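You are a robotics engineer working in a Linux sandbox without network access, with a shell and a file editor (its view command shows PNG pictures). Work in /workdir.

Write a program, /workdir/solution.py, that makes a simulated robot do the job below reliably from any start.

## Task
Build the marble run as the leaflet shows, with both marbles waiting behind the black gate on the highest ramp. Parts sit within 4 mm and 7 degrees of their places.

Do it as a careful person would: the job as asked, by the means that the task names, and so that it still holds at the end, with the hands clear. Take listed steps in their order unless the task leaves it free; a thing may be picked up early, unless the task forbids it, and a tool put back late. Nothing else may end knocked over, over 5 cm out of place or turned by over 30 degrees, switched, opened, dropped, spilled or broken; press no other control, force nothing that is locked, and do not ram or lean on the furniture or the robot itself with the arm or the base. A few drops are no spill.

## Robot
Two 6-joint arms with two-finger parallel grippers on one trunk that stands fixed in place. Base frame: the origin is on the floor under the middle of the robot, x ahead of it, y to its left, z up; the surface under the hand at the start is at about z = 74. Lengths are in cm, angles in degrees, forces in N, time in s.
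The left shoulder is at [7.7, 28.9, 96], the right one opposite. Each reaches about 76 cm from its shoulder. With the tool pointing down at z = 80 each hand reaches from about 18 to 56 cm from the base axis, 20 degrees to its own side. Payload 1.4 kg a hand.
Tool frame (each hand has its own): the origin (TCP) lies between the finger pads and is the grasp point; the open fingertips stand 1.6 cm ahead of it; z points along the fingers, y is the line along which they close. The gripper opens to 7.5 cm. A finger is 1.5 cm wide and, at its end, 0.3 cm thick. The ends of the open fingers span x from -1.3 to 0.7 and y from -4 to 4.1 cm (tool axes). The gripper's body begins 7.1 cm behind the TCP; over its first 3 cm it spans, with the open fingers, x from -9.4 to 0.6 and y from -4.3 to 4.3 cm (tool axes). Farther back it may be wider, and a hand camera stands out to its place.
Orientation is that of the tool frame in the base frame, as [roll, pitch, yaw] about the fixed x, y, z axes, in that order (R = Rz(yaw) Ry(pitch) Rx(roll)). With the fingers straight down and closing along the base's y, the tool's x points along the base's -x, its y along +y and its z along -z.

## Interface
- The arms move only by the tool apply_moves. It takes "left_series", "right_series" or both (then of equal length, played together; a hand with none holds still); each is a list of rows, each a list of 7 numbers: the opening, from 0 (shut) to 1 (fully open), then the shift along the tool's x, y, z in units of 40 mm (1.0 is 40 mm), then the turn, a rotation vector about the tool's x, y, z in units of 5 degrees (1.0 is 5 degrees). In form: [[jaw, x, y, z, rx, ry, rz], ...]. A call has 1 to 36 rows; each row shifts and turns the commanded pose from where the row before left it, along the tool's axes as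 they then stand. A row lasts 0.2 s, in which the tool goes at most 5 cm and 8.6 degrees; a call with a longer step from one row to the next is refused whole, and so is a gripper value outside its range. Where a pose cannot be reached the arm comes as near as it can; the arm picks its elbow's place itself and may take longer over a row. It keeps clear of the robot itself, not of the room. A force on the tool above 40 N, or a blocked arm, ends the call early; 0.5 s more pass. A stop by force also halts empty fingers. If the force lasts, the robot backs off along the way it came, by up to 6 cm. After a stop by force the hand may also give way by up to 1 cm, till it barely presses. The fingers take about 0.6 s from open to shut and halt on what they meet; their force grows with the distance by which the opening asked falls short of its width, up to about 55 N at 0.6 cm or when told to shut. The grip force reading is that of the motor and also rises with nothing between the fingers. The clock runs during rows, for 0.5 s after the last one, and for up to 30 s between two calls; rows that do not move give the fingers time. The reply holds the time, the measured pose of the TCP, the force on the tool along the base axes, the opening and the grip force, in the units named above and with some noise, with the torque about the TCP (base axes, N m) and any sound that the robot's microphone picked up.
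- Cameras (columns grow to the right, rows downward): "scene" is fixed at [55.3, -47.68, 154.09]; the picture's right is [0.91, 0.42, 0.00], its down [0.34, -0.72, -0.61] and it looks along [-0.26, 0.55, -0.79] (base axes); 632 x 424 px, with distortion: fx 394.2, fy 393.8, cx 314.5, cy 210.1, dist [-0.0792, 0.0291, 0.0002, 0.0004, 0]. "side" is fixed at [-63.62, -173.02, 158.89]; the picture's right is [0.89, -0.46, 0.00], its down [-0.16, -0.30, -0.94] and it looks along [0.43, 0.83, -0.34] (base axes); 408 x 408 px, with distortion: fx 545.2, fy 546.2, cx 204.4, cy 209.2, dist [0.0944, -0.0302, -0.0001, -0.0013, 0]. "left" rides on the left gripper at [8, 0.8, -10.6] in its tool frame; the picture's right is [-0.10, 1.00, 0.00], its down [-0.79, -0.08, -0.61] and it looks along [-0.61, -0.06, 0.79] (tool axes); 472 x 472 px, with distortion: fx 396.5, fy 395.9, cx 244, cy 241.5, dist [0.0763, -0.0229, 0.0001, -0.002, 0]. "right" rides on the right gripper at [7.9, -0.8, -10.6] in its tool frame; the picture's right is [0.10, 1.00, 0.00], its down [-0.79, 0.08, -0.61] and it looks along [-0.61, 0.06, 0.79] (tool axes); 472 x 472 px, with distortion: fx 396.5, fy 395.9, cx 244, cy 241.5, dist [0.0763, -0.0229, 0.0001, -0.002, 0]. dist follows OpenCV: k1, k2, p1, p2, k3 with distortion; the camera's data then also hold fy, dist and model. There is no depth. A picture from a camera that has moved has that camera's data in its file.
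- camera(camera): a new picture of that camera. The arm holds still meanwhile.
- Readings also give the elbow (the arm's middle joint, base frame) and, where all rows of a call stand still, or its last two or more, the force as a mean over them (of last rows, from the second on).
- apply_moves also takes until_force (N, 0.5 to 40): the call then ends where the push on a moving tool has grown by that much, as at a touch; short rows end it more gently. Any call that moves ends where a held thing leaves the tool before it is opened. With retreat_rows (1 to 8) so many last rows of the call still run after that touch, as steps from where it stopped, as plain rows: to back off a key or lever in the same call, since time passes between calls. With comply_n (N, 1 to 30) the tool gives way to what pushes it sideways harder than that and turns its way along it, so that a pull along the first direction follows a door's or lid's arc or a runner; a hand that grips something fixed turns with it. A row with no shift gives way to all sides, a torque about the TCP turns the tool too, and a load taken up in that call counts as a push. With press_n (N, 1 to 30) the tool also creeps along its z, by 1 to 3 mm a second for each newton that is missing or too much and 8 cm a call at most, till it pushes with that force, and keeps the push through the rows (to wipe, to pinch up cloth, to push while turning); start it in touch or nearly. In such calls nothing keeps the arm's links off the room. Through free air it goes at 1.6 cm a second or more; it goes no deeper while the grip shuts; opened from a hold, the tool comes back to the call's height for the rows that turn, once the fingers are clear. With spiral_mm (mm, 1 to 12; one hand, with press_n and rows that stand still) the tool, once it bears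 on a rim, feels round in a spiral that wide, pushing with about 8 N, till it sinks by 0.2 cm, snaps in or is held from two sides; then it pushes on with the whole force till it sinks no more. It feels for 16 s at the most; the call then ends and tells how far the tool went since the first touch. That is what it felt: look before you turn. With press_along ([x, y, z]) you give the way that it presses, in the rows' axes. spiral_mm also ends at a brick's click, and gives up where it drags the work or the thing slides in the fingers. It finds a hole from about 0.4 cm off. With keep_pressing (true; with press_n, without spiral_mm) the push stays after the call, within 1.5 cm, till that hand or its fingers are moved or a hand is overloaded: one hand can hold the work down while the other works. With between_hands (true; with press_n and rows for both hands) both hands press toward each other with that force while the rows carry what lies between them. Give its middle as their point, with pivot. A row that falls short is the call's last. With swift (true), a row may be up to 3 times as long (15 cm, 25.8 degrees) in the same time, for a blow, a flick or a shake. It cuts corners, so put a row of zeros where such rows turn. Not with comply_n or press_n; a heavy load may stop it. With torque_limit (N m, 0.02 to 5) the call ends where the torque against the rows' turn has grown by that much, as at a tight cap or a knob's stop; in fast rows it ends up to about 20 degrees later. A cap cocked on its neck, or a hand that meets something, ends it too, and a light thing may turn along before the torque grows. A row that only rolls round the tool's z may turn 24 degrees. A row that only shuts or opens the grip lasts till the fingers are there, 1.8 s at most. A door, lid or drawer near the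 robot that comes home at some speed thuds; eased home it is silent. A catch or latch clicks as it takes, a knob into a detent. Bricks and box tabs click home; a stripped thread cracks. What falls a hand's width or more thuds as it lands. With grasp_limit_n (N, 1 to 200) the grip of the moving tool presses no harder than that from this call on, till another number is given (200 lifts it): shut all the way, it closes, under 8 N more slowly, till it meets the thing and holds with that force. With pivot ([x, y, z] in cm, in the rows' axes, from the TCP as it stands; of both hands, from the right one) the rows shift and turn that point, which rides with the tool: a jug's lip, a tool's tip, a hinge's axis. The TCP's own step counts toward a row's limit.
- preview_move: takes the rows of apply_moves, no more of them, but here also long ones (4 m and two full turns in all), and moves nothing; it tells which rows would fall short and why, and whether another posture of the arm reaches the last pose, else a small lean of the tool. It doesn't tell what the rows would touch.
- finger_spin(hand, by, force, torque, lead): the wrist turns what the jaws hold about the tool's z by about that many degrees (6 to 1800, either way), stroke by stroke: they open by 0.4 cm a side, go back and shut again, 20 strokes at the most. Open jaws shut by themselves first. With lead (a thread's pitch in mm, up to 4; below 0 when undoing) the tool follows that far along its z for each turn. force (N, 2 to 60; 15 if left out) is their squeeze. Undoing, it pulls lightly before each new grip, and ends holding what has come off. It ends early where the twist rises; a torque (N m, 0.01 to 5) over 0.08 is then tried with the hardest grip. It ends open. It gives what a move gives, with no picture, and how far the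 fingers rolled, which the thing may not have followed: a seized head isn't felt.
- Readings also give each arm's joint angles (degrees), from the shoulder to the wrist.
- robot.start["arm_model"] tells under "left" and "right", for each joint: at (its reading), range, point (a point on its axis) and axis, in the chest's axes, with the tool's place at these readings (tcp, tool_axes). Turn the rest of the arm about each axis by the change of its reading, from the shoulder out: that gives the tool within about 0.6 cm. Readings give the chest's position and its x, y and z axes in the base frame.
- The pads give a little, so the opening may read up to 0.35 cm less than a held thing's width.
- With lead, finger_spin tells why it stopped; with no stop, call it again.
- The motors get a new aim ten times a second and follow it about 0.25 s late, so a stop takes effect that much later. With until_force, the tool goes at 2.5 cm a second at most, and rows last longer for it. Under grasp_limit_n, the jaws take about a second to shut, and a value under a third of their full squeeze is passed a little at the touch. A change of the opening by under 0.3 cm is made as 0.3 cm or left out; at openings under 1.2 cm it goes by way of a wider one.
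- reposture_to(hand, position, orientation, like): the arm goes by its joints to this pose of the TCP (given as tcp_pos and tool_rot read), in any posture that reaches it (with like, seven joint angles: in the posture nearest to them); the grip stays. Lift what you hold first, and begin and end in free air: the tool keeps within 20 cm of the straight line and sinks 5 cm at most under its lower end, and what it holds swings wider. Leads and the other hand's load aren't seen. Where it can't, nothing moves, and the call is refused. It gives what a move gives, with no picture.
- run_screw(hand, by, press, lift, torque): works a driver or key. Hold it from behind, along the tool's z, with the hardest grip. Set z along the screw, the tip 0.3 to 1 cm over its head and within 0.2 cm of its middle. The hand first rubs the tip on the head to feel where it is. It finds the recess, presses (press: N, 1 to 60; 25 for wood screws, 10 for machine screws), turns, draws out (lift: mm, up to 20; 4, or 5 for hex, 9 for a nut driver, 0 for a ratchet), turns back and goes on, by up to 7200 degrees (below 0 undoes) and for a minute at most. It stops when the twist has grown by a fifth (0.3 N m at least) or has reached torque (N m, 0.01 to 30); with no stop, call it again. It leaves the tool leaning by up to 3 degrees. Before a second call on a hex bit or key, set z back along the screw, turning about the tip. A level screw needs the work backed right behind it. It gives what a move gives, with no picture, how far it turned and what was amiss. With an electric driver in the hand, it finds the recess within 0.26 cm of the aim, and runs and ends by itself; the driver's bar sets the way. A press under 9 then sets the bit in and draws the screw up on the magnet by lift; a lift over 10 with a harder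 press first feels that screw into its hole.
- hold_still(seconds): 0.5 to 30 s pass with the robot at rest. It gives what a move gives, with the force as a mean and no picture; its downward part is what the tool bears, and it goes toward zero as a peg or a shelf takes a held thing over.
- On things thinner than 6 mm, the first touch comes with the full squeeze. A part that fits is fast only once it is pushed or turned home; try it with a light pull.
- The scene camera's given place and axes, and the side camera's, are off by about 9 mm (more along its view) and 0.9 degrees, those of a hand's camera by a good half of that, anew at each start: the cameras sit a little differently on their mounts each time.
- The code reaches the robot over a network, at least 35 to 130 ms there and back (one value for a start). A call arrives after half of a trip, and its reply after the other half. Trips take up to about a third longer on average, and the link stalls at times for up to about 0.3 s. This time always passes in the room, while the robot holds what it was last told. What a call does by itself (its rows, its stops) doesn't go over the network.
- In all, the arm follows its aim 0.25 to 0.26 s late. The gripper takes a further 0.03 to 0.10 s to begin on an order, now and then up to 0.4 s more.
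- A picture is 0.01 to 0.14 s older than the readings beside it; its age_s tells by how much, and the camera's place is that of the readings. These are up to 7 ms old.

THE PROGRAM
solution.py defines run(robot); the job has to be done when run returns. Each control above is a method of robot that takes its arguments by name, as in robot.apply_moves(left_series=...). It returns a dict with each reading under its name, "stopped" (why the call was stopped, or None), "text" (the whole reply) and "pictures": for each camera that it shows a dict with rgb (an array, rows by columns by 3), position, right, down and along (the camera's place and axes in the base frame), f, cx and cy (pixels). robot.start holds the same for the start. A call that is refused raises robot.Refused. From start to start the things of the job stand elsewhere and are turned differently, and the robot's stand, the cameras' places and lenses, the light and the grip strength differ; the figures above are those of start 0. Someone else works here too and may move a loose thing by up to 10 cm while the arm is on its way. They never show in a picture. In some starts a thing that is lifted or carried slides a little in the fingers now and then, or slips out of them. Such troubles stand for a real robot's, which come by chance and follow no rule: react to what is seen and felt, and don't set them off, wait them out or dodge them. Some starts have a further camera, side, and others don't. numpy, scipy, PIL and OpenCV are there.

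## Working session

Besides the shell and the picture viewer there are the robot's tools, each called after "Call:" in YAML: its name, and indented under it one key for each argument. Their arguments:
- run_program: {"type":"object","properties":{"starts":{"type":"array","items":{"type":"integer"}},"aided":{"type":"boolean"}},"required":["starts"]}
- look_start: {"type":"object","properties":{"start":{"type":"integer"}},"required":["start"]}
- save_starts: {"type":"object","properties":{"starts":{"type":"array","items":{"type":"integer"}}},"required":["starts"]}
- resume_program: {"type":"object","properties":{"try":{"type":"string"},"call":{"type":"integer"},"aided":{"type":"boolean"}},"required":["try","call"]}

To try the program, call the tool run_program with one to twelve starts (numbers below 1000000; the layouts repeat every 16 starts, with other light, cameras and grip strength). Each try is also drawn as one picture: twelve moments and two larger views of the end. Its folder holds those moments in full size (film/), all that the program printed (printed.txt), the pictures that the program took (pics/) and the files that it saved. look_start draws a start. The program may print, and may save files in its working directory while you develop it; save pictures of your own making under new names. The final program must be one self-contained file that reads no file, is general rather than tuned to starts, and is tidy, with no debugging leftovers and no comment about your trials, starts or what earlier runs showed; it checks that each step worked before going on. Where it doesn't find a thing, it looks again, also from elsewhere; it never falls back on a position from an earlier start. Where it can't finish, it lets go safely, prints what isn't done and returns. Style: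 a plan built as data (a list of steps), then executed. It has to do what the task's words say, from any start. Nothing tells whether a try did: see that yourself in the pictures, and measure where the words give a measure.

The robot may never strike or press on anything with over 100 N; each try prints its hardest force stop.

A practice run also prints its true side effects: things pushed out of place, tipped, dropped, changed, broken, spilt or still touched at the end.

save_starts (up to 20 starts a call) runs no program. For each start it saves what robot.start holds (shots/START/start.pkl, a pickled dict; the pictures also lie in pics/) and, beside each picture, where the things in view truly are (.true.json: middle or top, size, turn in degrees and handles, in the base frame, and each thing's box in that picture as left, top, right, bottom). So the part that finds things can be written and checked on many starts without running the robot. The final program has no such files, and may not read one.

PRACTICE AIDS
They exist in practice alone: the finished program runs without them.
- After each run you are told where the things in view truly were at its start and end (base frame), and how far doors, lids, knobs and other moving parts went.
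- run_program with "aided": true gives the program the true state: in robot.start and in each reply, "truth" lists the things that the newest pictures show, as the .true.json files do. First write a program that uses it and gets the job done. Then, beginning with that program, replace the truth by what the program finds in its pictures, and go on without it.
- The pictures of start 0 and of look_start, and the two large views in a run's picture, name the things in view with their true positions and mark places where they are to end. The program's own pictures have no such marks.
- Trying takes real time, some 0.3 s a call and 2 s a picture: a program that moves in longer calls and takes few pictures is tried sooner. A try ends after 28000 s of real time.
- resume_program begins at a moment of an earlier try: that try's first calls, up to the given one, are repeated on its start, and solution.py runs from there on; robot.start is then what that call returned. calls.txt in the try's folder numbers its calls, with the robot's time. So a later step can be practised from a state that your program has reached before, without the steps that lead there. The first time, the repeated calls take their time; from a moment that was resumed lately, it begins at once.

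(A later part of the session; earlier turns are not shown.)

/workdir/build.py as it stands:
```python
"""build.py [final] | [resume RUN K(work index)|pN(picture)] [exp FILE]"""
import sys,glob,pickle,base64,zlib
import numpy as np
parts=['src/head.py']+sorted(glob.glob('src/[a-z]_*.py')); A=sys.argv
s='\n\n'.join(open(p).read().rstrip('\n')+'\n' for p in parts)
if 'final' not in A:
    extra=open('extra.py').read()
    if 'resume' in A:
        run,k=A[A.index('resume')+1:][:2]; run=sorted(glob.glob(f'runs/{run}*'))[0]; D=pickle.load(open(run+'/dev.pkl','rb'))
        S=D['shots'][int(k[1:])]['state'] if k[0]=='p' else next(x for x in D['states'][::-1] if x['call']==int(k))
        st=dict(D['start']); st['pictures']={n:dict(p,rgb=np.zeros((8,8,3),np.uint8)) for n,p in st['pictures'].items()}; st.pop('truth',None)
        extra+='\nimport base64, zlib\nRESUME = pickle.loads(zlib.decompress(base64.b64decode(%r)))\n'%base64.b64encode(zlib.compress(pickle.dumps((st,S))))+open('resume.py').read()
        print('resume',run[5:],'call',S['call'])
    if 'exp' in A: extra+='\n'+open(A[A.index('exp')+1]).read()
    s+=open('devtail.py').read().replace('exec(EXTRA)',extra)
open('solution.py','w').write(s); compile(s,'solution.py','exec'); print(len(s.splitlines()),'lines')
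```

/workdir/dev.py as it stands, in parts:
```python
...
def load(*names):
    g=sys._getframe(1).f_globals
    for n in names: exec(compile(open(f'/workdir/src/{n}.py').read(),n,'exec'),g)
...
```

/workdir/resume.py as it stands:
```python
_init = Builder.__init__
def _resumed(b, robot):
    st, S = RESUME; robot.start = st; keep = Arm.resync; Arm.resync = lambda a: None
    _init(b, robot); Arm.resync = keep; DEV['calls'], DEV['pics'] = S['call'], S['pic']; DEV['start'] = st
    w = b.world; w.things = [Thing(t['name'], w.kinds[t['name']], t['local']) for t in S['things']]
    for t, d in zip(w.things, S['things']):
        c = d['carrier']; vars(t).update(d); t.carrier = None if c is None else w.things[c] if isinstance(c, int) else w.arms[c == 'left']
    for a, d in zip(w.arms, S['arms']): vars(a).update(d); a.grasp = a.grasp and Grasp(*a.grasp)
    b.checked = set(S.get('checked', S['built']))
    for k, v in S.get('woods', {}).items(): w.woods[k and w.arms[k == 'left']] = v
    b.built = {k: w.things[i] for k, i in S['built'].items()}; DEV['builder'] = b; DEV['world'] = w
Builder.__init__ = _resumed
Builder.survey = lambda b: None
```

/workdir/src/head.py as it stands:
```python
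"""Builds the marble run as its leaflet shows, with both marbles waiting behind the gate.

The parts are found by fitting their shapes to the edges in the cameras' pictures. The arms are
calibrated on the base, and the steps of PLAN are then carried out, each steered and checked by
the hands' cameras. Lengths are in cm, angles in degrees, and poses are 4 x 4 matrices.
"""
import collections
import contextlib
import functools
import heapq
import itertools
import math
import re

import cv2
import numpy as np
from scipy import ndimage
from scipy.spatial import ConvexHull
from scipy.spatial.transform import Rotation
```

```bash
cd /workdir && python3 score.py - <<'EOF'
274 | 44.0 4.0 153 | 35.6 0.8 78.0 | 40.4 -0.9 82.9 48.9 0.4 81.1 47.6 8.9 79.3 39.1 7.6 77.5 | 39.4 8.2 81.6 -117 48.2 8.6 85.2 153 48.6 -0.1 88.8 63 39.8 -0.6 92.4 -27 | 42.9 -2.2 93.4 153 | 39.4 -0.4 93.3 41.5 -1.8 93.0
276 | 42.1 -7.0 -71 | 50.4 -10.6 78.0 | 48.1 -6.1 82.9 41.1 -1.0 81.1 36.1 -8.0 79.3 43.1 -13.0 77.5 | 42.6 -13.2 81.6 19 36.0 -7.5 85.2 -71 41.7 -0.9 88.8 -161 48.3 -6.6 92.4 109 | 47.2 -3.4 93.4 -71 | 48.5 -7.1 93.3 47.4 -4.8 93.0
278 | 41.9 -6.1 -143 | 41.1 -15.1 78.0 | 44.7 -11.5 82.9 47.3 -3.3 81.1 39.1 -0.8 79.3 36.5 -9.0 77.5 | 36.2 -8.5 81.6 -53 39.6 -0.4 85.2 -143 47.7 -3.8 88.8 127 44.3 -11.9 92.4 37 | 47.1 -9.8 93.4 37 | 43.9 -12.2 93.3 45.9 -10.7 93.0
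279 | 37.7 -8.2 -23 | 45.8 -4.5 78.0 | 41.0 -3.0 82.9 32.6 -4.9 81.1 34.4 -13.4 79.3 42.9 -11.5 77.5 | 41.5 -3.3 92.4 157 42.6 -12.0 81.6 67 32.8 -4.4 88.8 -113 33.9 -13.1 85.2 -23 | 38.3 -2.0 93.4 -23 | 42.1 -3.3 93.3 39.8 -2.2 93.0
282 | 36.5 -6.6 151 | 27.9 -9.4 78.0 | 32.7 -11.3 82.9 41.2 -10.4 81.1 40.3 -1.8 79.3 31.8 -2.7 77.5 | 32.1 -2.2 81.6 -119 40.8 -2.2 85.2 151 40.9 -10.9 88.8 61 32.1 -11.0 92.4 -29 | 35.2 -12.7 93.4 -29 | 31.6 -11.1 93.3 34.0 -11.7 93.0
285 | 39.9 -3.1 -92 | 46.3 -9.4 78.0 | 45.8 -4.3 82.9 41.1 2.8 81.1 33.9 -1.9 79.3 38.7 -9.1 77.5 | 34.0 -1.3 85.2 -91 41.7 2.8 88.8 178 45.8 -4.9 92.4 87 38.1 -9.0 81.6 -2 | 46.0 -1.4 93.4 87 | 45.4 -5.3 93.3 46.3 -2.9 93.0
287 | 46.5 -4.5 -81 | 54.1 -9.3 78.0 | 52.6 -4.5 82.9 46.6 1.6 81.1 40.5 -4.5 79.3 46.5 -10.6 77.5 | 52.7 -5.1 92.4 99 47.2 1.7 88.8 -171 40.4 -3.9 85.2 -81 46.0 -10.7 81.6 9 | 52.2 -1.7 93.4 -81 | 53.0 -5.6 93.3 52.5 -3.1 93.0
273 | 38.0 2.0 46 | 37.3 10.9 78.0 | 34.4 6.9 82.9 33.1 -1.6 81.1 41.6 -2.8 79.3 42.9 5.7 77.5 | 43.3 5.2 81.6 136 32.7 -1.2 88.8 -44 41.2 -3.3 85.2 46 34.8 7.4 92.4 -134 | 32.4 4.9 93.4 46 | 35.3 7.6 93.3 33.5 5.9 93.0
275 | 55.9 5.6 66 | 52.4 13.8 78.0 | 50.9 9.0 82.9 52.5 0.5 81.1 61.0 2.2 79.3 59.3 10.7 77.5 | 52.0 0.8 88.8 -24 60.7 1.7 85.2 66 59.8 10.4 81.6 156 51.1 9.5 92.4 -114 | 49.6 6.4 93.4 66 | 51.6 9.8 93.3 50.1 7.8 93.0
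286 | 47.4 8.7 -37 | 56.3 10.3 78.0 | 51.9 12.9 82.9 43.3 13.1 81.1 43.0 4.5 79.3 51.6 4.3 77.5 | 52.3 12.5 92.4 144 43.7 13.6 88.8 -127 42.6 4.9 85.2 -37 51.2 3.8 81.6 53 | 49.5 14.6 93.4 -36 | 52.5 12.0 93.3 50.6 13.5 93.0
EOF
cat score.py | head -40
```

```text
274 cup 0.7| post 0.2 0.2 0.2 0.2| ramp 0.5/0 0.5/0 0.5/0 0.5/0| gate 0.2/0| marble 3.0 0.5 WORST 3.0
276 cup 1.3| post 0.1 0.1 0.1 1.1| ramp 0.6/0 1.1/0 1.0/0 0.4/0| gate 1.0/0| marble 2.8 1.1 WORST 2.8
278 cup 1.2| post 0.9 0.9 0.1 0.1| ramp 0.9/0 0.6/0 0.6/0 0.8/0| gate 1.2/0| marble 0.9 0.9 WORST 1.2
279 cup 0.3| post 0.8 0.8 0.5 0.8| ramp 0.2/0 0.2/0 0.2/0 0.2/0| gate 0.7/0| marble 3.4 2.4 WORST 3.4
282 cup 1.7| post 1.3 0.4 0.7 0.7| ramp 1.2/0 0.7/0 0.7/0 1.2/0| gate 0.4/0| marble 3.5 3.2 WORST 3.5
285 cup 0.7| post 0.4 0.4 0.6 0.6| ramp 0.4/0 0.4/1 0.4/0 0.4/1| gate 0.8/1| marble 3.9 4.4 WORST 4.4
287 cup 1.7| post 0.5 1.0 0.5 0.5| ramp 1.4/0 0.9/0 0.6/0 0.5/0| gate 0.8/0| marble 1.5 2.5 WORST 2.5
273 cup 1.2| post 0.8 0.9 0.2 0.2| ramp 0.2/0 0.2/0 0.2/0 0.8/0| gate 0.6/0| marble 1.0 1.9 WORST 1.9
275 cup 1.0| post 0.5 0.5 0.5 0.9| ramp 0.3/0 0.3/0 0.3/0 0.3/0| gate 0.8/0| marble 2.0 3.7 WORST 3.7
286 cup 1.5| post 0.1 0.1 0.9 0.9| ramp 0.3/0 0.9/0 1.3/0 0.3/1| gate 0.4/1| marble 2.5 3.0 WORST 3.0
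"""score.py RUN...: end errors (mm, deg) from the last truths of aided runs; with '-' from compact lines on stdin:
   id | bx by byaw | cup x y z | posts x y z (any order) | ramps x y z yaw | gate x y z yaw | marbles x y z"""
import sys,glob,pickle,numpy as np
NOM={'cup':[(6,6.6,78.0,None)],'post':[(6,-1,77.5,None),(-1,-6,79.3,None),(-6,1,81.1,None),(1,6,82.9,None)],
     'ramp':[(6,-1.6,81.6,90),(-1.6,-6,85.2,0),(-6,1.6,88.8,-90),(1.6,6,92.4,180)],'gate':[(-1.84,6,93.4,0)],'marble':[(-0.4,6,93.0,None),(2.08,6,93.35,None)]}
def report(tag,base,things):
    a=np.radians(base[2]); R=np.array([[np.cos(a),np.sin(a)],[-np.sin(a),np.cos(a)]]); out=[]; worst=0
    for k,noms in NOM.items():
        e=[]
        for n in noms:
            c=[(np.linalg.norm(np.r_[R@(np.array(t[:2])-base[:2]),t[2]]-n[:3]),t) for t in things.get(k,[])]
            if not c: e.append('?'); continue
            d,t=min(c,key=lambda x:x[0]); s='%.1f'%(10*d); worst=max(worst,d)
            if n[3] is not None: s+='/%.0f'%abs((t[3]-base[2]-n[3]+90)%180-90 if k=='gate' else (t[3]-base[2]-n[3]+180)%360-180)
            if len(t)>4 and k not in('marble',) and t[4]>1: s+='t%d'%t[4]
            e.append(s)
        out.append(k+' '+' '.join(e))
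    print(tag,'| '.join(out),'WORST %.1f'%(10*worst))
if sys.argv[1]=='-':
    for l in sys.stdin:
        p=[x.split() for x in l.split('|')]; f=lambda x,n:np.array(x,float).reshape(-1,n).tolist()
        report(p[0][0],np.array(p[1],float),dict(cup=f(p[2],3),post=f(p[3],3),ramp=f(p[4],4),gate=f(p[5],4),marble=f(p[6],3)))
else:
  for r in sys.argv[1:]:
    for d in sorted(glob.glob(f'/workdir/runs/{r}*')):
        D=pickle.load(open(d+'/dev.pkl','rb')); things={}; base=None
        for n in sorted(D['shots'])[::-1][:8]:
            new={}
            for t in D['shots'][n]['truth']:
                k=t['name'].split()[-1]
                if k=='base' and base is None: base=np.r_[t['centre'][:2],t['yaw']]
                if k in NOM and all(np.linalg.norm(np.array(o[:3])-t['centre'])>1.5 for o in things.get(k,[])): new.setdefault(k,[]).append([*t['centre'],t['yaw'],t['tilt']])
            for k in new: things.setdefault(k,[]).extend(new[k])
        report(d.split('/')[-1],base,things)
```

View /workdir/runs/057_start282/film.png

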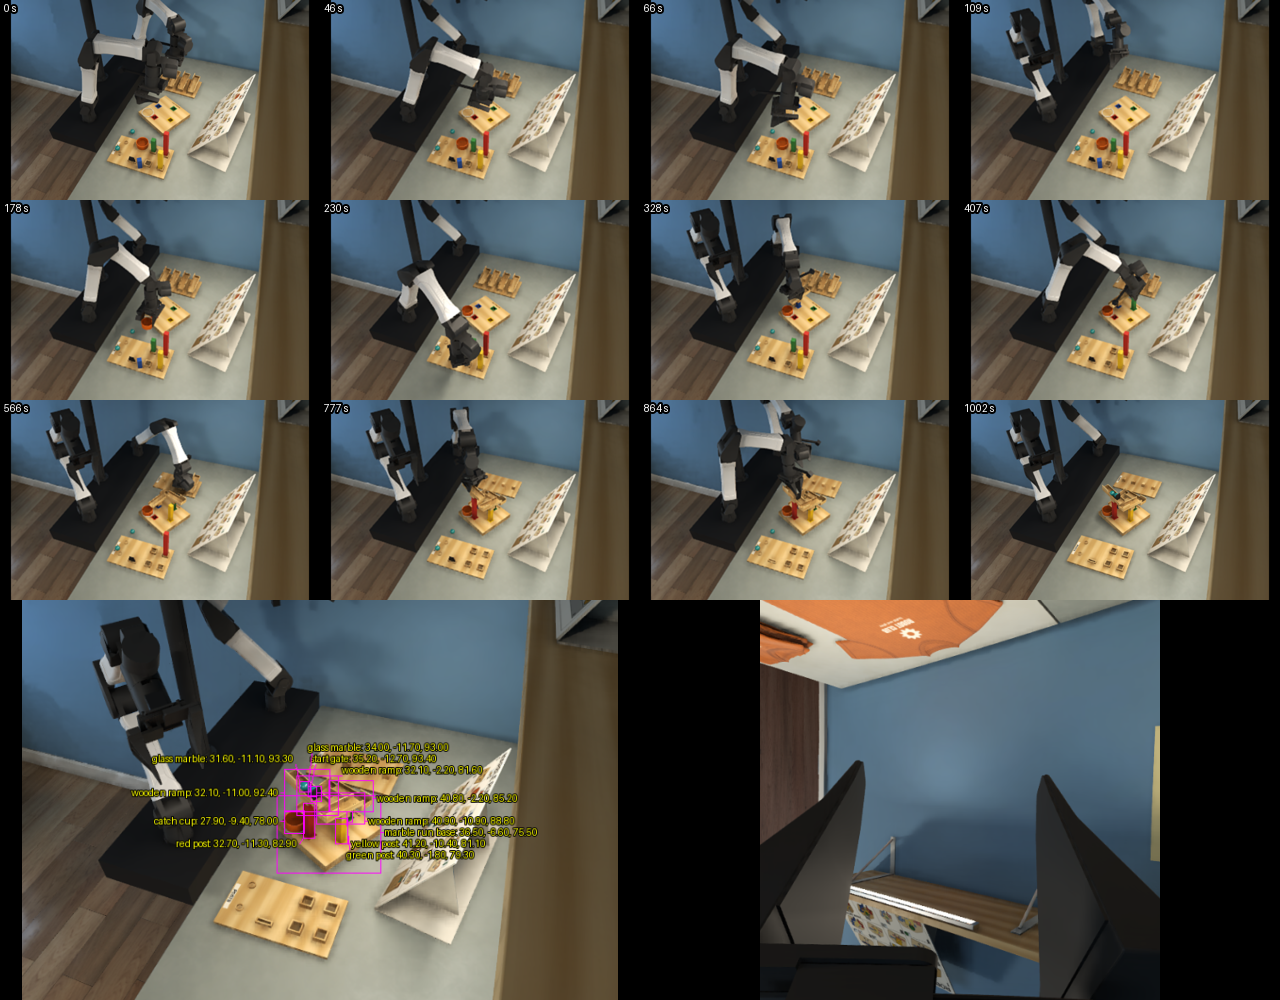

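View /workdir/start0/pics/000_scene.png

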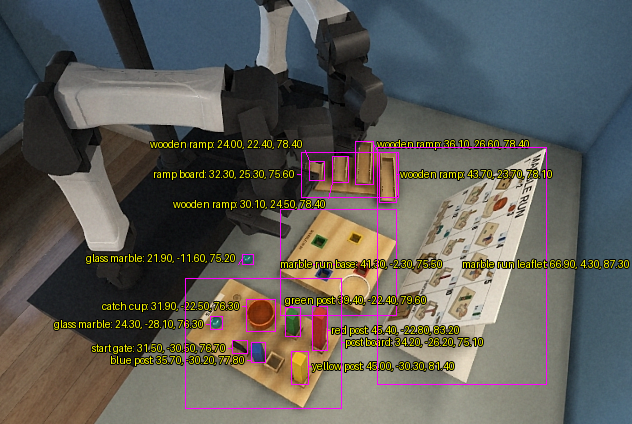

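```bash
cd /workdir && ls shots/0 shots/0/pics start0 start0/pics && python3 -c "
import json,glob
f=sorted(glob.glob('shots/0/pics/*scene*.true.json'))[0]
d=json.load(open(f)); print(json.dumps(d)[:1500])"; sed -n 1,60p src/c_parts.py
```

```text
shots/0:
pics
start.pkl

shots/0/pics:
000_left.json
000_left.png
000_left.true.json
000_right.json
000_right.png
000_right.true.json
000_scene.json
000_scene.png
000_scene.true.json
000_side.json
000_side.png
000_side.true.json

start0:
pics

start0/pics:
000_left.json
000_left.png
000_right.json
000_right.png
000_scene.json
000_scene.png
000_side.json
000_side.png
{"time_s": 0.0, "things": [{"name": "marble run base", "centre": [41.3, -2.3, 75.5], "size": [20.0, 20.0, 3.0], "yaw": -94.0, "tilt": 0, "foot_top_z": [74.0, 77.0], "box": [280, 209, 396, 315]}, {"name": "catch cup", "centre": [31.9, -22.5, 76.3], "size": [5.9, 5.9, 2.8], "yaw": -93.0, "tilt": 0, "foot_top_z": [74.9, 77.7], "box": [246, 299, 275, 331]}, {"name": "red post", "centre": [45.4, -22.8, 83.2], "size": [2.0, 2.0, 16.6], "yaw": -93.0, "tilt": 0, "foot_top_z": [74.9, 91.5], "box": [312, 306, 327, 350]}, {"name": "wooden ramp", "centre": [24.0, 22.4, 78.4], "size": [12.6, 3.8, 6.5], "yaw": -71.0, "tilt": 0, "foot_top_z": [75.2, 81.7], "box": [309, 161, 324, 180]}, {"name": "yellow post", "centre": [45.0, -30.3, 81.4], "size": [2.0, 2.0, 13.0], "yaw": -93.0, "tilt": 0, "foot_top_z": [74.9, 87.9], "box": [291, 351, 308, 384]}, {"name": "wooden ramp", "centre": [30.1, 24.5, 78.4], "size": [12.6, 3.8, 6.5], "yaw": -71.0, "tilt": 0, "foot_top_z": [75.2, 81.7], "box": [332, 156, 348, 182]}, {"name": "green post", "centre": [39.4, -22.4, 79.6], "size": [2.0, 2.0, 9.4], "yaw": -93.0, "tilt": 0, "foot_top_z": [74.9, 84.3], "box": [285, 307, 300, 336]}, {"name": "wooden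 ramp", "centre": [36.1, 26.6, 78.4], "size": [12.6, 3.8, 6.5], "yaw": -71.0, "tilt": 0, "foot_top_z": [75.2, 81.7], "box": [355, 141, 373, 184]}, {"name": "blue post", "centre": [35.7, -30.2, 77.8], "size": [2.0, 2.0, 5.8], "yaw": 119.0, "tilt": 0, "foot_top_z": [74.9, 80.7], "box": [251, 342, 265, 362]}, {"name"
# ---------------------------------------------------------------- the parts (cm)

TABLE, BOARD, DECK = 74.0, 74.9, 76.6       # tops of the table, the parts boards and the base
POSTS = {'blue': 5.8, 'green': 9.4, 'yellow': 13.0, 'red': 16.6}
SOCKETS = {'blue': flat(6, -1, 0, 90), 'green': flat(-1, -6, 0, 0),     # x: the way its ramp runs
           'yellow': flat(-6, 1, 0, -90), 'red': flat(1, 6, 0, 180)}
RING = (6.0, 6.6)
PEGS = [(0.6, y) for y in (-8.8, -2.4, 4.0, 10.4)]
HOLDERS = {'blue': (3.5, 5), 'green': (-4, 5), 'yellow': (3.5, 11), 'red': (-4, 11)}
LEANS = list(itertools.product((0, -9, 9), repeat=2))      # how a post can stand in its holder
HOMES = {'ramp': ('ramp board', [flat(*peg, 0.3, yaw) for peg in PEGS for yaw in (0, 180)]),
         'gate': ('post board', [flat(4.5, -2.5, 0)]),
         **{colour + ' post': ('post board', [swung(flat(*holder, POSTS[colour] / 2), (0, 0, 0, *lean, 0),
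                                                    (*holder, 0.7)) for lean in LEANS])
            for colour, holder in HOLDERS.items()}}
SOCKET_DEPTH, COLLAR_DEPTH, SLOT, MARBLE = 2.0, 2.1, 2.84, 1.25
FALL = math.tan(math.radians(8))
TROUGH = np.array([[1, 0, 0, 0], [0, 1, 0, 0], [-FALL, 0, 1, 2.43], [0, 0, 0, 1]])

PAD = (0, 0, 0.6)                           # the middle of the grip, in the tool's frame
CAMERA, GAZE = (8, 0, -10.6), (-0.61, 0, 0.79)      # the hand's camera and the way it looks
Grasp = collections.namedtuple('Grasp', 'tool width opening cost')
TRICKY = 3.0                                # the cost of grasps that are a last resort


def finger_rings(opening, side):
    """A finger's sections from its end back to the palm, in the tool's frame."""
    sections = [(1.55, -0.55, 0.27), (-1.2, -3.0, 0.75), (-4.0, -5.5, 1.9), (-6.6, -9.4, 2.5)]
    return np.array([[(x, side * (opening / 2 + y), z)
                      for x, y in ((0.58, 0), (0.58, thick), (back, 0.3), (back, 0))]
                     for z, back, thick in sections])


@functools.lru_cache(None)
def gripper(opening):
    """The hand's body at an opening, and dots all over it."""
    body = Shape()
    body.solids = [block((-9.4, 0.6), (-4.5, 4.5), (-10.1, -6.6)),
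                   block((-8.6, -0.2), (-4.2, 4.2), (-14, -10.1)),
                   block((-0.2, 8), (-1.2, 1.2), (-12.6, -11.2)),
                   block((6.8, 9.4), (-2, 2), (-12.2, -9.4))]
    dots = []
    for solid in body.solids:
        sides = zip(solid.corners.min(0), solid.corners.max(0))
        grid = np.array(list(itertools.product(*(np.linspace(a, b, math.ceil((b - a) / 2.2) + 1)
                                                 for a, b in sides))))
        dots += list(grid[solid.distance(grid) > -0.01])
    for side in (-1, 1):
        rings = finger_rings(opening, side)
        for low, high, rows in zip(rings, rings[1:], (5, 3, 3)):
            body.solids.append(Solid(np.r_[low, high]))
            for inner, outer, outer_back, inner_back in np.linspace(low, high, rows + 1):
                count = math.ceil((inner[0] - inner_back[0]) / 1.5) + 1
                dots += [*np.linspace(inner, inner_back, count), *np.linspace(outer, outer_back, count)]
    return body, np.unique(np.round(dots, 3), axis=0)


def hand_dots(opening):
    """Dots all over the hand, and a margin for each that grows away from the fingertips."""
    dots = gripper(round(opening, 1))[1]
```

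```bash
cd /workdir && cat > tmp/mb.py <<'EOF'
import glob,pickle,numpy as np,sys
for d in sorted(glob.glob('runs/0[3-5]*_start*')):
    try: D=pickle.load(open(d+'/dev.pkl','rb'))
    except Exception as e: continue
    one=two=None
    for n in sorted(D['shots']):
        T=D['shots'][n].get('truth') or []
        top=[t for t in T if t['name']=='wooden ramp' and abs(t['centre'][2]-92.4)<0.15]
        if not top: continue
        r=top[0]; a=np.radians(r['yaw']); R=np.array([[np.cos(a),np.sin(a)],[-np.sin(a),np.cos(a)]])
        ms=[np.r_[R@(np.array(t['centre'][:2])-r['centre'][:2]),t['centre'][2]] for t in T if t['name']=='glass marble' and 92.7<t['centre'][2]<93.5 and np.linalg.norm(np.array(t['centre'][:2])-r['centre'][:2])<4]
        if len(ms)==1 and two is None and ms[0][0]>1: one=ms[0]
        if len(ms)==2: two=sorted(ms,key=lambda m:-m[0])
    if two is not None: print(d[5:],'one',None if one is None else one[:2].round(2),'two',two[0][:2].round(2),two[1][:2].round(2))
    del D
EOF
timeout 500 python3 tmp/mb.py; sed -n '/def marble_grasps/,/^def /p;/marble/p' src/c_parts.py | head -40
```

```text
041_start126 one [1.96 0.22] two [1.96 0.22] [-0.5 -0. ]
042_start116 one [ 1.89 -0.33] two [ 1.99 -0.37] [-0.41 -0.28]
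042_start117 one [ 1.97 -0.02] two [ 1.97 -0.02] [-0.5   0.06]
042_start119 one [1.93 0.06] two [1.93 0.06] [-0.47 -0.42]
042_start121 one [2.03 0.32] two [1.96 0.22] [-0.4 -0.3]
042_start123 one [2.02 0.27] two [2.02 0.27] [-0.41 -0.35]
042_start125 one [1.99 0.27] two [2.   0.17] [-0.5  -0.12]
043_start129 one [ 1.97 -0.32] two [ 1.97 -0.32] [-0.49  0.08]
043_start130 one [ 2.01 -0.21] two [ 2.01 -0.21] [-0.4  -0.09]
043_start131 one [ 1.96 -0.22] two [ 2.05 -0.18] [-0.35  0.28]
043_start134 one [ 2. -0.] two [ 2. -0.] [-0.42 -0.06]
043_start136 one [ 2.02 -0.15] two [ 2.02 -0.15] [-0.44  0.08]
043_start138 one [1.96 0.17] two [1.96 0.17] [-0.5   0.07]
043_start143 one [ 1.98 -0.31] two [ 1.98 -0.31] [-0.56 -0.32]
044_start142 one [1.94 0.08] two [1.94 0.08] [-0.5 -0. ]
045_start140 one [ 1.94 -0.  ] two [ 1.94 -0.  ] [-0.49  0.1 ]
046_start1 one [ 1.98 -0.03] two [ 1.98 -0.03] [-0.49  0.08]
046_start11 one [2.02 0.27] two [2.02 0.27] [-0.41 -0.35]
046_start14 one [ 2.06 -0.08] two [2.03 0.32] [-0.47  0.27]
046_start28 one [2.   0.29] two [1.98 0.19] [-0.43 -0.11]
046_start6 one [2.02 0.36] two [2.02 0.36] [-0.5  0. ]
047_start131 one [ 1.92 -0.13] two [ 1.92 -0.13] [-0.54 -0.02]
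048_start148 one [ 1.99 -0.37] two [ 1.99 -0.05] [-0.54 -0.03]
048_start149 one [2.01 0.12] two [2.01 0.12] [-0.45 -0.03]
049_start144 one [ 2.02 -0.26] two [ 1.92 -0.27] [-0.51  0.06]
def make_marble():
            'cup': make_cup(), 'ramp': make_ramp(), 'gate': make_gate(), 'marble': make_marble(),
```

```bash
cd /workdir && sed -n '/^def make_marble/,/^def make_/p;/^def make_gate/,/^def make_/p;/^def make_ramp/,/^def make_/p' src/c_parts.py | head -90; sed -n '/^class Kind/,/^def /p' src/c_parts.py; sed -n 28,44p devtail.py
```

```text
def make_ramp():
    high, low = -6.9, 5.7
    collar = np.array(list(itertools.product((-1.46, 1.46), (-1.46, 1.46), (0.0, 1.0))))
    collar[:, 2] *= TROUGH[2, 3] - FALL * collar[:, 0]
    solids = [block((high, low), (-1.9, 1.9), (0, 0.31), TROUGH),
              block((high, low), (1.6, 1.9), (0, 1.6), TROUGH),
              block((high, low), (-1.9, -1.6), (0, 1.6), TROUGH),
              block((high, high + 4.3), (-1.9, -1.6), (0, 3.1), TROUGH),
              block((high, high + 0.3), (-1.9, 1.9), (0, 1.6), TROUGH), Solid(collar)]
    ribs = [block((SLOT + 0.25 * a, SLOT + 0.45 * a), (1.36 * b, 1.6 * b), (0.31, 1.58), TROUGH)
            for a in (-1, 1) for b in (-1, 1)]
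    holds = []
    for x, cost in ((0, 0), (-1.6, 0.4), (1.6, 0.5), (-4.8, 1.8), (4.4, 1.85)):     # held by an end, it may swing
        holds += grasps(apply(TROUGH, (x, 0, 0.8)), EY, -EZ, range(-170, 181, 10), 3.8, cost=cost)
        holds += grasps(apply(TROUGH, (x, 0, 0.4)), EY, -EZ, range(120, 241, 20), 3.8, depth=0.8, cost=cost + 0.5)
    for side in (-1, 1):
        holds += grasps((0, 0, 1.0), EX, side * EY, range(-90, 91, 15), 2.92, cost=2.0)
        for x in (-4.6, -2.3, 2.4, 4.4):        # across a wall and the floor, for a ramp that lies on its side
            wall = 3.1 if side > 0 and x < -2.6 else 1.6
            holds += grasps(apply(TROUGH, (x, -1.7 * side, wall / 2)), unit((FALL, 0, 1)), side * EY,
                            range(-45, 46, 15), 0.99 * wall, gap=1.8, depth=0.4, cost=TRICKY)
    for y in (-0.5, 0.5):
        holds += grasps(apply(TROUGH, (high + 0.15, y, 1.35)), EX, -EZ, range(-45, 46, 15), 0.3,
                        gap=2.0, depth=0.95, cost=TRICKY)
    holds += grasps((0, 0, 0.8), EY, EZ, range(-75, 76, 15), 2.92, cost=2.0)
    return Kind(Shape(solids + ribs), solids, holds=holds, weight_at=(-0.8, 0, 2.9))


def make_cup():
def make_gate():
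    solids = [block((-0.2, 0.2), (-1.55, 1.55), (0, 2.3)), block((-0.2, 0.2), (-1.2, 1.2), (2.3, 3.7))]
    holds = [grasp for lean in range(-70, 71, 10)       # by the tab, with the fingers clear of the shoulders
             for grasp in grasps((0, 0, 3.35 + abs(lean) / 220), EY, -EZ, [lean], 2.4, gap=1.6, depth=1.05)]
    holds += [*grasps((0, 0, 3.0), EX, -EZ, range(-70, 71, 10), 0.4, gap=1.8, cost=2.0),
              *grasps((0, 0, 0.8), EY, -EZ, range(-170, 181, 20), 3.1, depth=1.2, cost=1.0),
              *grasps((0, 0, 0.8), EX, -EZ, range(90, 271, 30), 0.4, gap=1.8, cost=1.0)]
    kind = Kind(Shape(solids, 'black', 0.15, 0.1), turns=(0, 180), holds=holds, step=0.3)
    kind.rests.sort(key=lambda rest: -abs(rest[2, 0]))      # out of its holder it lies flat
    return kind


def make_marble():
def make_marble():
    holds = [next(grasps((0, 0, 0), EY, -EZ, [0], 2.5, gap=1.6, depth=0.9))]
    for roll, lean in itertools.product(range(-28, 29, 7), (0, 7.5)):
        axes = turn(lean * EZ) @ turn(roll * EX)
        holds += [next(grasps((0, 0, 0), axes @ EY, axes @ -EZ, [lean], 2.5, gap=0.9, depth=1.35, cost=TRICKY))]
    shape = Round(0.98 * MARBLE, 0, 'teal', 0.15)       # its very rim mirrors the surroundings
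    kind = Kind(shape, turns=range(0, 360, 15), holds=holds, step=0.4,
                flips=[lean * EY for lean in range(-60, 61, 15) if lean], force=15, lift=0)
    kind.rests = [pose((0, 0, MARBLE))]
    return kind


def make_kinds():
class Kind:
    """What a sort of part looks like, how it can lie and how it can be held."""

    def __init__(self, shape, solids=None, turns=(0,), flips=(), holds=(), weight_at=None, step=0.5,
                 force=45, lift=4.5):
        self.shape, self.solids, self.step = shape, solids or shape.solids, step
        self.force, self.lift = force, lift     # the grip's force; how far it is lifted straight up
        self.hider = shape
        corners = np.concatenate([solid.corners for solid in self.solids])
        self.corners, self.box = corners, block(*zip(corners.min(0), corners.max(0)))
        self.hull, self.middle, self.radius = Solid(corners), self.box.middle, self.box.radius
        edges = [np.linspace(a, b, math.ceil(np.linalg.norm(b - a) / 1.5) + 1)
                 for solid in self.solids for a, b, _, _ in solid.edges()]
        dots = np.concatenate(edges)
        self.dots = dots[np.unique(np.round(dots / 0.7), axis=0, return_index=True)[1]]
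        self.same = np.array([pose(axes=turn(EZ * yaw) @ turn(flip))
                              for flip in (0 * EX, *flips) for yaw in turns])
        self.period = 360 / len(turns)
        self.grasps = sorted(filter(self.takes, holds), key=lambda grasp: grasp.cost)
        self.rests = self.resting(self.middle if weight_at is None else np.array(weight_at))

    def distance(self, points, radii=0):
        """Distance of points, or balls, from the part; from its box where that is far enough."""
        out = self.box.distance(points)
        near = out - radii < 4
        if near.any():
            out[near] = np.min([solid.distance(points[near]) for solid in self.solids], axis=0)
        return out - radii

    def takes(self, grasp):
        """Whether the hand fits round the part, open and shut."""
        _, shut = gripper(grasp.width + 0.1)
        palm = shut[shut[:, 2] < -6]
        return (self.distance(apply(grasp.tool, shut)).min() > 0.02
                and self.distance(apply(grasp.tool, palm)).min() > 0.6)

    def resting(self, centre):
        """The poses in which the part can lie on a level surface, upright first."""
        hull, downs, rests = self.hull, [], []
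        for k in np.argsort(hull.normals[:, 2]):
            normal, offset = hull.normals[k], hull.offsets[k]
            foot = centre - (centre @ normal + offset + 0.01) * normal
            known = any((self.same[:, :3, :3] @ normal @ down > 0.97).any() for down in downs)
            if hull.distance(foot) < -0.005 and not known and not (rests and -offset > 5):
                downs.append(normal)
                axes = Rotation.align_vectors([-EZ], [normal])[0].as_matrix()
                rests.append(pose((0, 0, -offset), axes))
        return rests

    def yaws(self, rest):
        """The turns about the vertical at which the part, lying so, looks different."""
        if not len(self.shape.rows):
            return [0]
        alike = sum((rest @ same @ inverse(rest))[2, 2] > 0.99 for same in self.same)
        span = np.hypot(*(apply(rest, self.corners) - apply(rest, self.middle))[:, :2].T).max()
        count = 1 if alike > 8 else math.ceil(2 * np.pi / alike * span / self.step / 1.3)
        return np.arange(count) * 360 / alike / count

    def up(self, place):
        """The direction that would be straight up in the nearest of the part's resting poses."""
        ups = np.array([(place @ same @ inverse(rest))[:3, 2] for rest in self.rests for same in self.same])
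        return ups[ups[:, 2].argmax()] if len(self.shape.rows) else EZ

    def leans(self, place):
        return self.up(place)[2] < 0.99

    def levelled(self, place):
        """The pose set straight, if it is close to one in which the part can lie."""
        tilt = np.degrees(np.cross(self.up(place), EZ)) * (not self.leans(place))
        return swung(place, np.r_[0, 0, 0, tilt], apply(place, self.middle))


def make_base():
        return r
    setattr(cls, name, g)
def _look(w, p, arm=None):
    p.n = DEV['pics']; DEV['world'] = w
    d = dict(DEV['data']); d['rgb'] = cv2.imencode('.png', np.asarray(d['rgb']), [cv2.IMWRITE_PNG_COMPRESSION, 1])[1]
    DEV.setdefault('shots', {})[p.n] = dict(data=d, arm=arm and arm.name, eye=p.eye, truth=DEV['truth'], call=DEV['calls'], fits=[], state=snapshot(DEV['builder']),
        arms=[dict(name=a.name, q=a.q, width=a.width, pose=a.pose, mount=a.mount, errors=a.errors) for a in w.arms],
        things=[(t.name, t.pose, t.carrier and t.carrier.name, t.doubt) for t in w.things])
spy(World, 'look', _look)
def _refit(w, fit, p, *fr, **k):
    if hasattr(p, 'n'):
        DEV['shots'][p.n]['fits'].append(dict(names=[t.name for t in fit.poses], starts=[t.pose for t in fit.poses], poses=list(fit.poses.values()), known=[t in w.things for t in fit.poses],
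            match=fit.match, count=fit.count, share=fit.share, x=fit.x, sd=np.sqrt(np.diag(fit.cover)), spread=fit.spread,
            px=np.concatenate([o.pixels for o in fit.outlines]).astype(np.float32), hits=np.concatenate(getattr(fit, 'hits', [[]])).astype(np.float16)))
spy(World, 'refit', _refit)
spy(Arm, 'calibrate', lambda a, r, s, b, d: note('calib', a.name, len(s), round(r[1], 1), r[0][:2, 3], *( [a.errors] if len(s) >= 5 else [])))
spy(Arm, 'resync', None, lambda a: note('resync', a.name))
```

```bash
cd /workdir && cat > tmp/mb2.py <<'EOF'
import glob,pickle,numpy as np,sys
np.set_printoptions(precision=2,suppress=True,linewidth=170)
for d in sorted(glob.glob('runs/04[1-9]*_start*')):
    try: D=pickle.load(open(d+'/dev.pkl','rb'))
    except Exception as e: continue
    pre=None; done=False
    for n in sorted(D['shots']):
        S=D['shots'][n]; T=S.get('truth') or []
        top=[t for t in T if t['name']=='wooden ramp' and abs(t['centre'][2]-92.4)<0.15]
        if not top: continue
        r=top[0]; a=np.radians(r['yaw']); R=np.array([[np.cos(a),np.sin(a),0],[-np.sin(a),np.cos(a),0],[0,0,1]])
        ms=[R@(np.array(t['centre'])-r['centre']) for t in T if t['name']=='glass marble' and np.linalg.norm(np.array(t['centre'])-r['centre'])<4.5]
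        held=[t for t in S['things'] if t[0]=='marble' and t[2] in('left','right')]
        if held and len(ms)==1:
            arm=[x for x in S['arms'] if x['name']==held[0][2]][0]
            pre=(ms[0],R@arm['pose'][:3,1],R@arm['pose'][:3,2],held[0][2],r['tilt'], (np.linalg.inv(arm['pose'])@held[0][1])[:3,3])
        if not held and pre and len(ms)==1 and not done:
            g=[t for t in T if 'gate' in t['name']]
            print(d[5:].ljust(13),pre[3][0],'pre',pre[0],'y',pre[1],'z',pre[2],'in hand',pre[5],'->','%.2f'%ms[0][1],'tilt',pre[4],'gate yaw',g and (g[0]['yaw']-r['yaw']+90)%180-90); done=True
    del D
EOF
timeout 500 python3 tmp/mb2.py
```

```text
041_start126  r pre [-1.48  0.14  2.2 ] y [ 0.97 -0.25  0.01] z [-0.21 -0.84 -0.51] in hand [-0.03  0.01  0.65] -> 0.22 tilt 0 gate yaw 0.0
042_start116  r pre [-1.45 -0.26  2.6 ] y [ 0.97 -0.26  0.01] z [-0.13 -0.5  -0.85] in hand [0.35 0.   0.42] -> -0.33 tilt 0 gate yaw 0.0
042_start117  r pre [-1.48 -0.04  2.2 ] y [ 0.86 -0.5   0.  ] z [-0.36 -0.62 -0.7 ] in hand [ 0.26 -0.01  0.29] -> -0.02 tilt 0 gate yaw 0.0
042_start119  r pre [-1.44 -0.18  2.5 ] y [ 0.97 -0.25  0.01] z [-0.12 -0.5  -0.86] in hand [ 0.03 -0.    0.65] -> 0.06 tilt 0 gate yaw 0.0
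042_start121  r pre [-1.46 -0.25  2.8 ] y [ 0.96 -0.28 -0.01] z [-0.15 -0.49 -0.86] in hand [ 0.19 -0.    0.45] -> 0.32 tilt 0 gate yaw 0.0
042_start123  r pre [-1.39  0.05  2.3 ] y [-0.97  0.26  0.  ] z [-0.13 -0.48 -0.87] in hand [-0.01 -0.01  0.64] -> 0.27 tilt 0 gate yaw 0.0
042_start125  r pre [-1.4  -0.22  2.6 ] y [ 0.97 -0.26  0.  ] z [-0.13 -0.49 -0.86] in hand [ 0.27 -0.01  0.33] -> 0.27 tilt 0 gate yaw 0.0
043_start129  r pre [-1.41  0.02  2.2 ] y [ 0.49 -0.87  0.  ] z [-0.44 -0.25 -0.86] in hand [0.1  0.01 0.63] -> -0.32 tilt 0 gate yaw 0.0
043_start130  r pre [-1.25 -0.19  2.4 ] y [-1.    0.01 -0.  ] z [ 0.01  0.26 -0.97] in hand [0.07 0.02 0.76] -> -0.21 tilt 0 gate yaw 0.0
043_start131  r pre [-1.43  0.04  2.5 ] y [-0.5  -0.87  0.01] z [-0.75  0.43 -0.5 ] in hand [0.04 0.01 0.55] -> -0.22 tilt 0 gate yaw 0.0
043_start134  r pre [-1.5  0.   2.4] y [-0.26  0.97  0.  ] z [ 0.25  0.07 -0.97] in hand [ 0.24 -0.    0.41] -> -0.00 tilt 0 gate yaw 0.0
043_start136  r pre [-1.4  -0.19  2.3 ] y [-1.   -0.01 -0.  ] z [ 0.    0.26 -0.97] in hand [0.08 0.01 0.52] -> -0.15 tilt 0 gate yaw 0.0
043_start138  r pre [-1.38 -0.19  2.4 ] y [-1.    0.01 -0.01] z [ 0.01  0.24 -0.97] in hand [-0.04  0.02  0.95] -> 0.17 tilt 0 gate yaw 0.0
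043_start143  r pre [-1.46 -0.27  2.3 ] y [ 0.96 -0.26  0.  ] z [-0.19 -0.69 -0.7 ] in hand [ 0.32 -0.    0.36] -> -0.31 tilt 0 gate yaw 0.0
044_start140  r pre [-1.43 -0.    2.4 ] y [-0.87  0.5  -0.  ] z [ 0.14  0.23 -0.96] in hand [0.1  0.01 0.65] -> 0.19 tilt 0 gate yaw 0.0
044_start142  r pre [-1.36 -0.02  2.4 ] y [ 0.97 -0.25  0.  ] z [-0.21 -0.84 -0.51] in hand [0.03 0.02 0.62] -> 0.08 tilt 0 gate yaw 0.0
045_start140  r pre [-1.43 -0.    2.5 ] y [-0.87  0.5  -0.01] z [ 0.14  0.22 -0.97] in hand [-0.02  0.01  0.52] -> -0.00 tilt 0 gate yaw 0.0
046_start1    r pre [-1.41  0.02  2.4 ] y [ 0.5  -0.87  0.  ] z [-0.44 -0.25 -0.86] in hand [-0.14  0.01  0.88] -> -0.03 tilt 0 gate yaw 0.0
046_start11   r pre [-1.36 -0.05  2.5 ] y [-0.97  0.25  0.01] z [-0.14 -0.5  -0.86] in hand [-0.06 -0.01  0.7 ] -> 0.27 tilt 0 gate yaw 0.0
046_start14   r pre [-1.5 -0.   2.6] y [ 0.96 -0.28 -0.01] z [-0.25 -0.84 -0.49] in hand [-0.01 -0.    0.38] -> -0.08 tilt 0 gate yaw 0.0
046_start28   r pre [-1.43 -0.    2.5 ] y [-0.86  0.51 -0.  ] z [ 0.14  0.23 -0.96] in hand [0.07 0.02 0.63] -> 0.19 tilt 0 gate yaw 0.0
046_start6    r pre [-1.14 -0.02  2.2 ] y [0.01 1.   0.  ] z [ 0.26  0.   -0.97] in hand [ 0.18 -0.01  0.24] -> 0.36 tilt 0 gate yaw 0.0
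047_start131  r pre [-1.38  0.15  2.3 ] y [-0.49 -0.87  0.  ] z [-0.76  0.42 -0.5 ] in hand [0.1  0.01 0.51] -> -0.13 tilt 0 gate yaw 0.0
048_start148  r pre [-1.45 -0.26  2.5 ] y [ 0.97 -0.25  0.01] z [-0.12 -0.51 -0.85] in hand [ 0.33 -0.    0.55] -> -0.37 tilt 0 gate yaw 0.0
048_start149  r pre [-1.39  0.01  2.6 ] y [ 0.52 -0.86  0.01] z [-0.42 -0.27 -0.87] in hand [-0.34 -0.01  0.98] -> 0.12 tilt 0 gate yaw 0.0
049_start144  r pre [-1.49 -0.2   2.5 ] y [ 1.    0.01 -0.01] z [-0.   -0.51 -0.86] in hand [ 0.12 -0.01  0.51] -> -0.26 tilt 0 gate yaw 0.0
```

```bash
cd /workdir && python3 build.py && python3 -c "
import random
random.seed(5)
for k in range(4):
    L=list(range(16)); random.shuffle(L)
    print([random.randrange(100,60000)*16+l for l in L])
"; df -h /workdir | tail -1; du -sh runs
```

```text
3037 lines
[493442, 912227, 260148, 400861, 571769, 108513, 603414, 263047, 15344, 768303, 228858, 429582, 294668, 192517, 911195, 804520]
[916387, 176168, 304948, 330486, 210149, 567008, 920283, 712362, 657719, 216329, 192094, 725777, 208045, 938767, 403426, 314908]
[70819, 326617, 374219, 859887, 322536, 505703, 731853, 332730, 195358, 506193, 497092, 740508, 186274, 61366, 270229, 25568]
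[860911, 486258, 362713, 538980, 373617, 937671, 551779, 264684, 814874, 486933, 114910, 620008, 786352, 820518, 837565, 386747]
/dev/vda        252G   15G   67G  19% /
14G	runs
```

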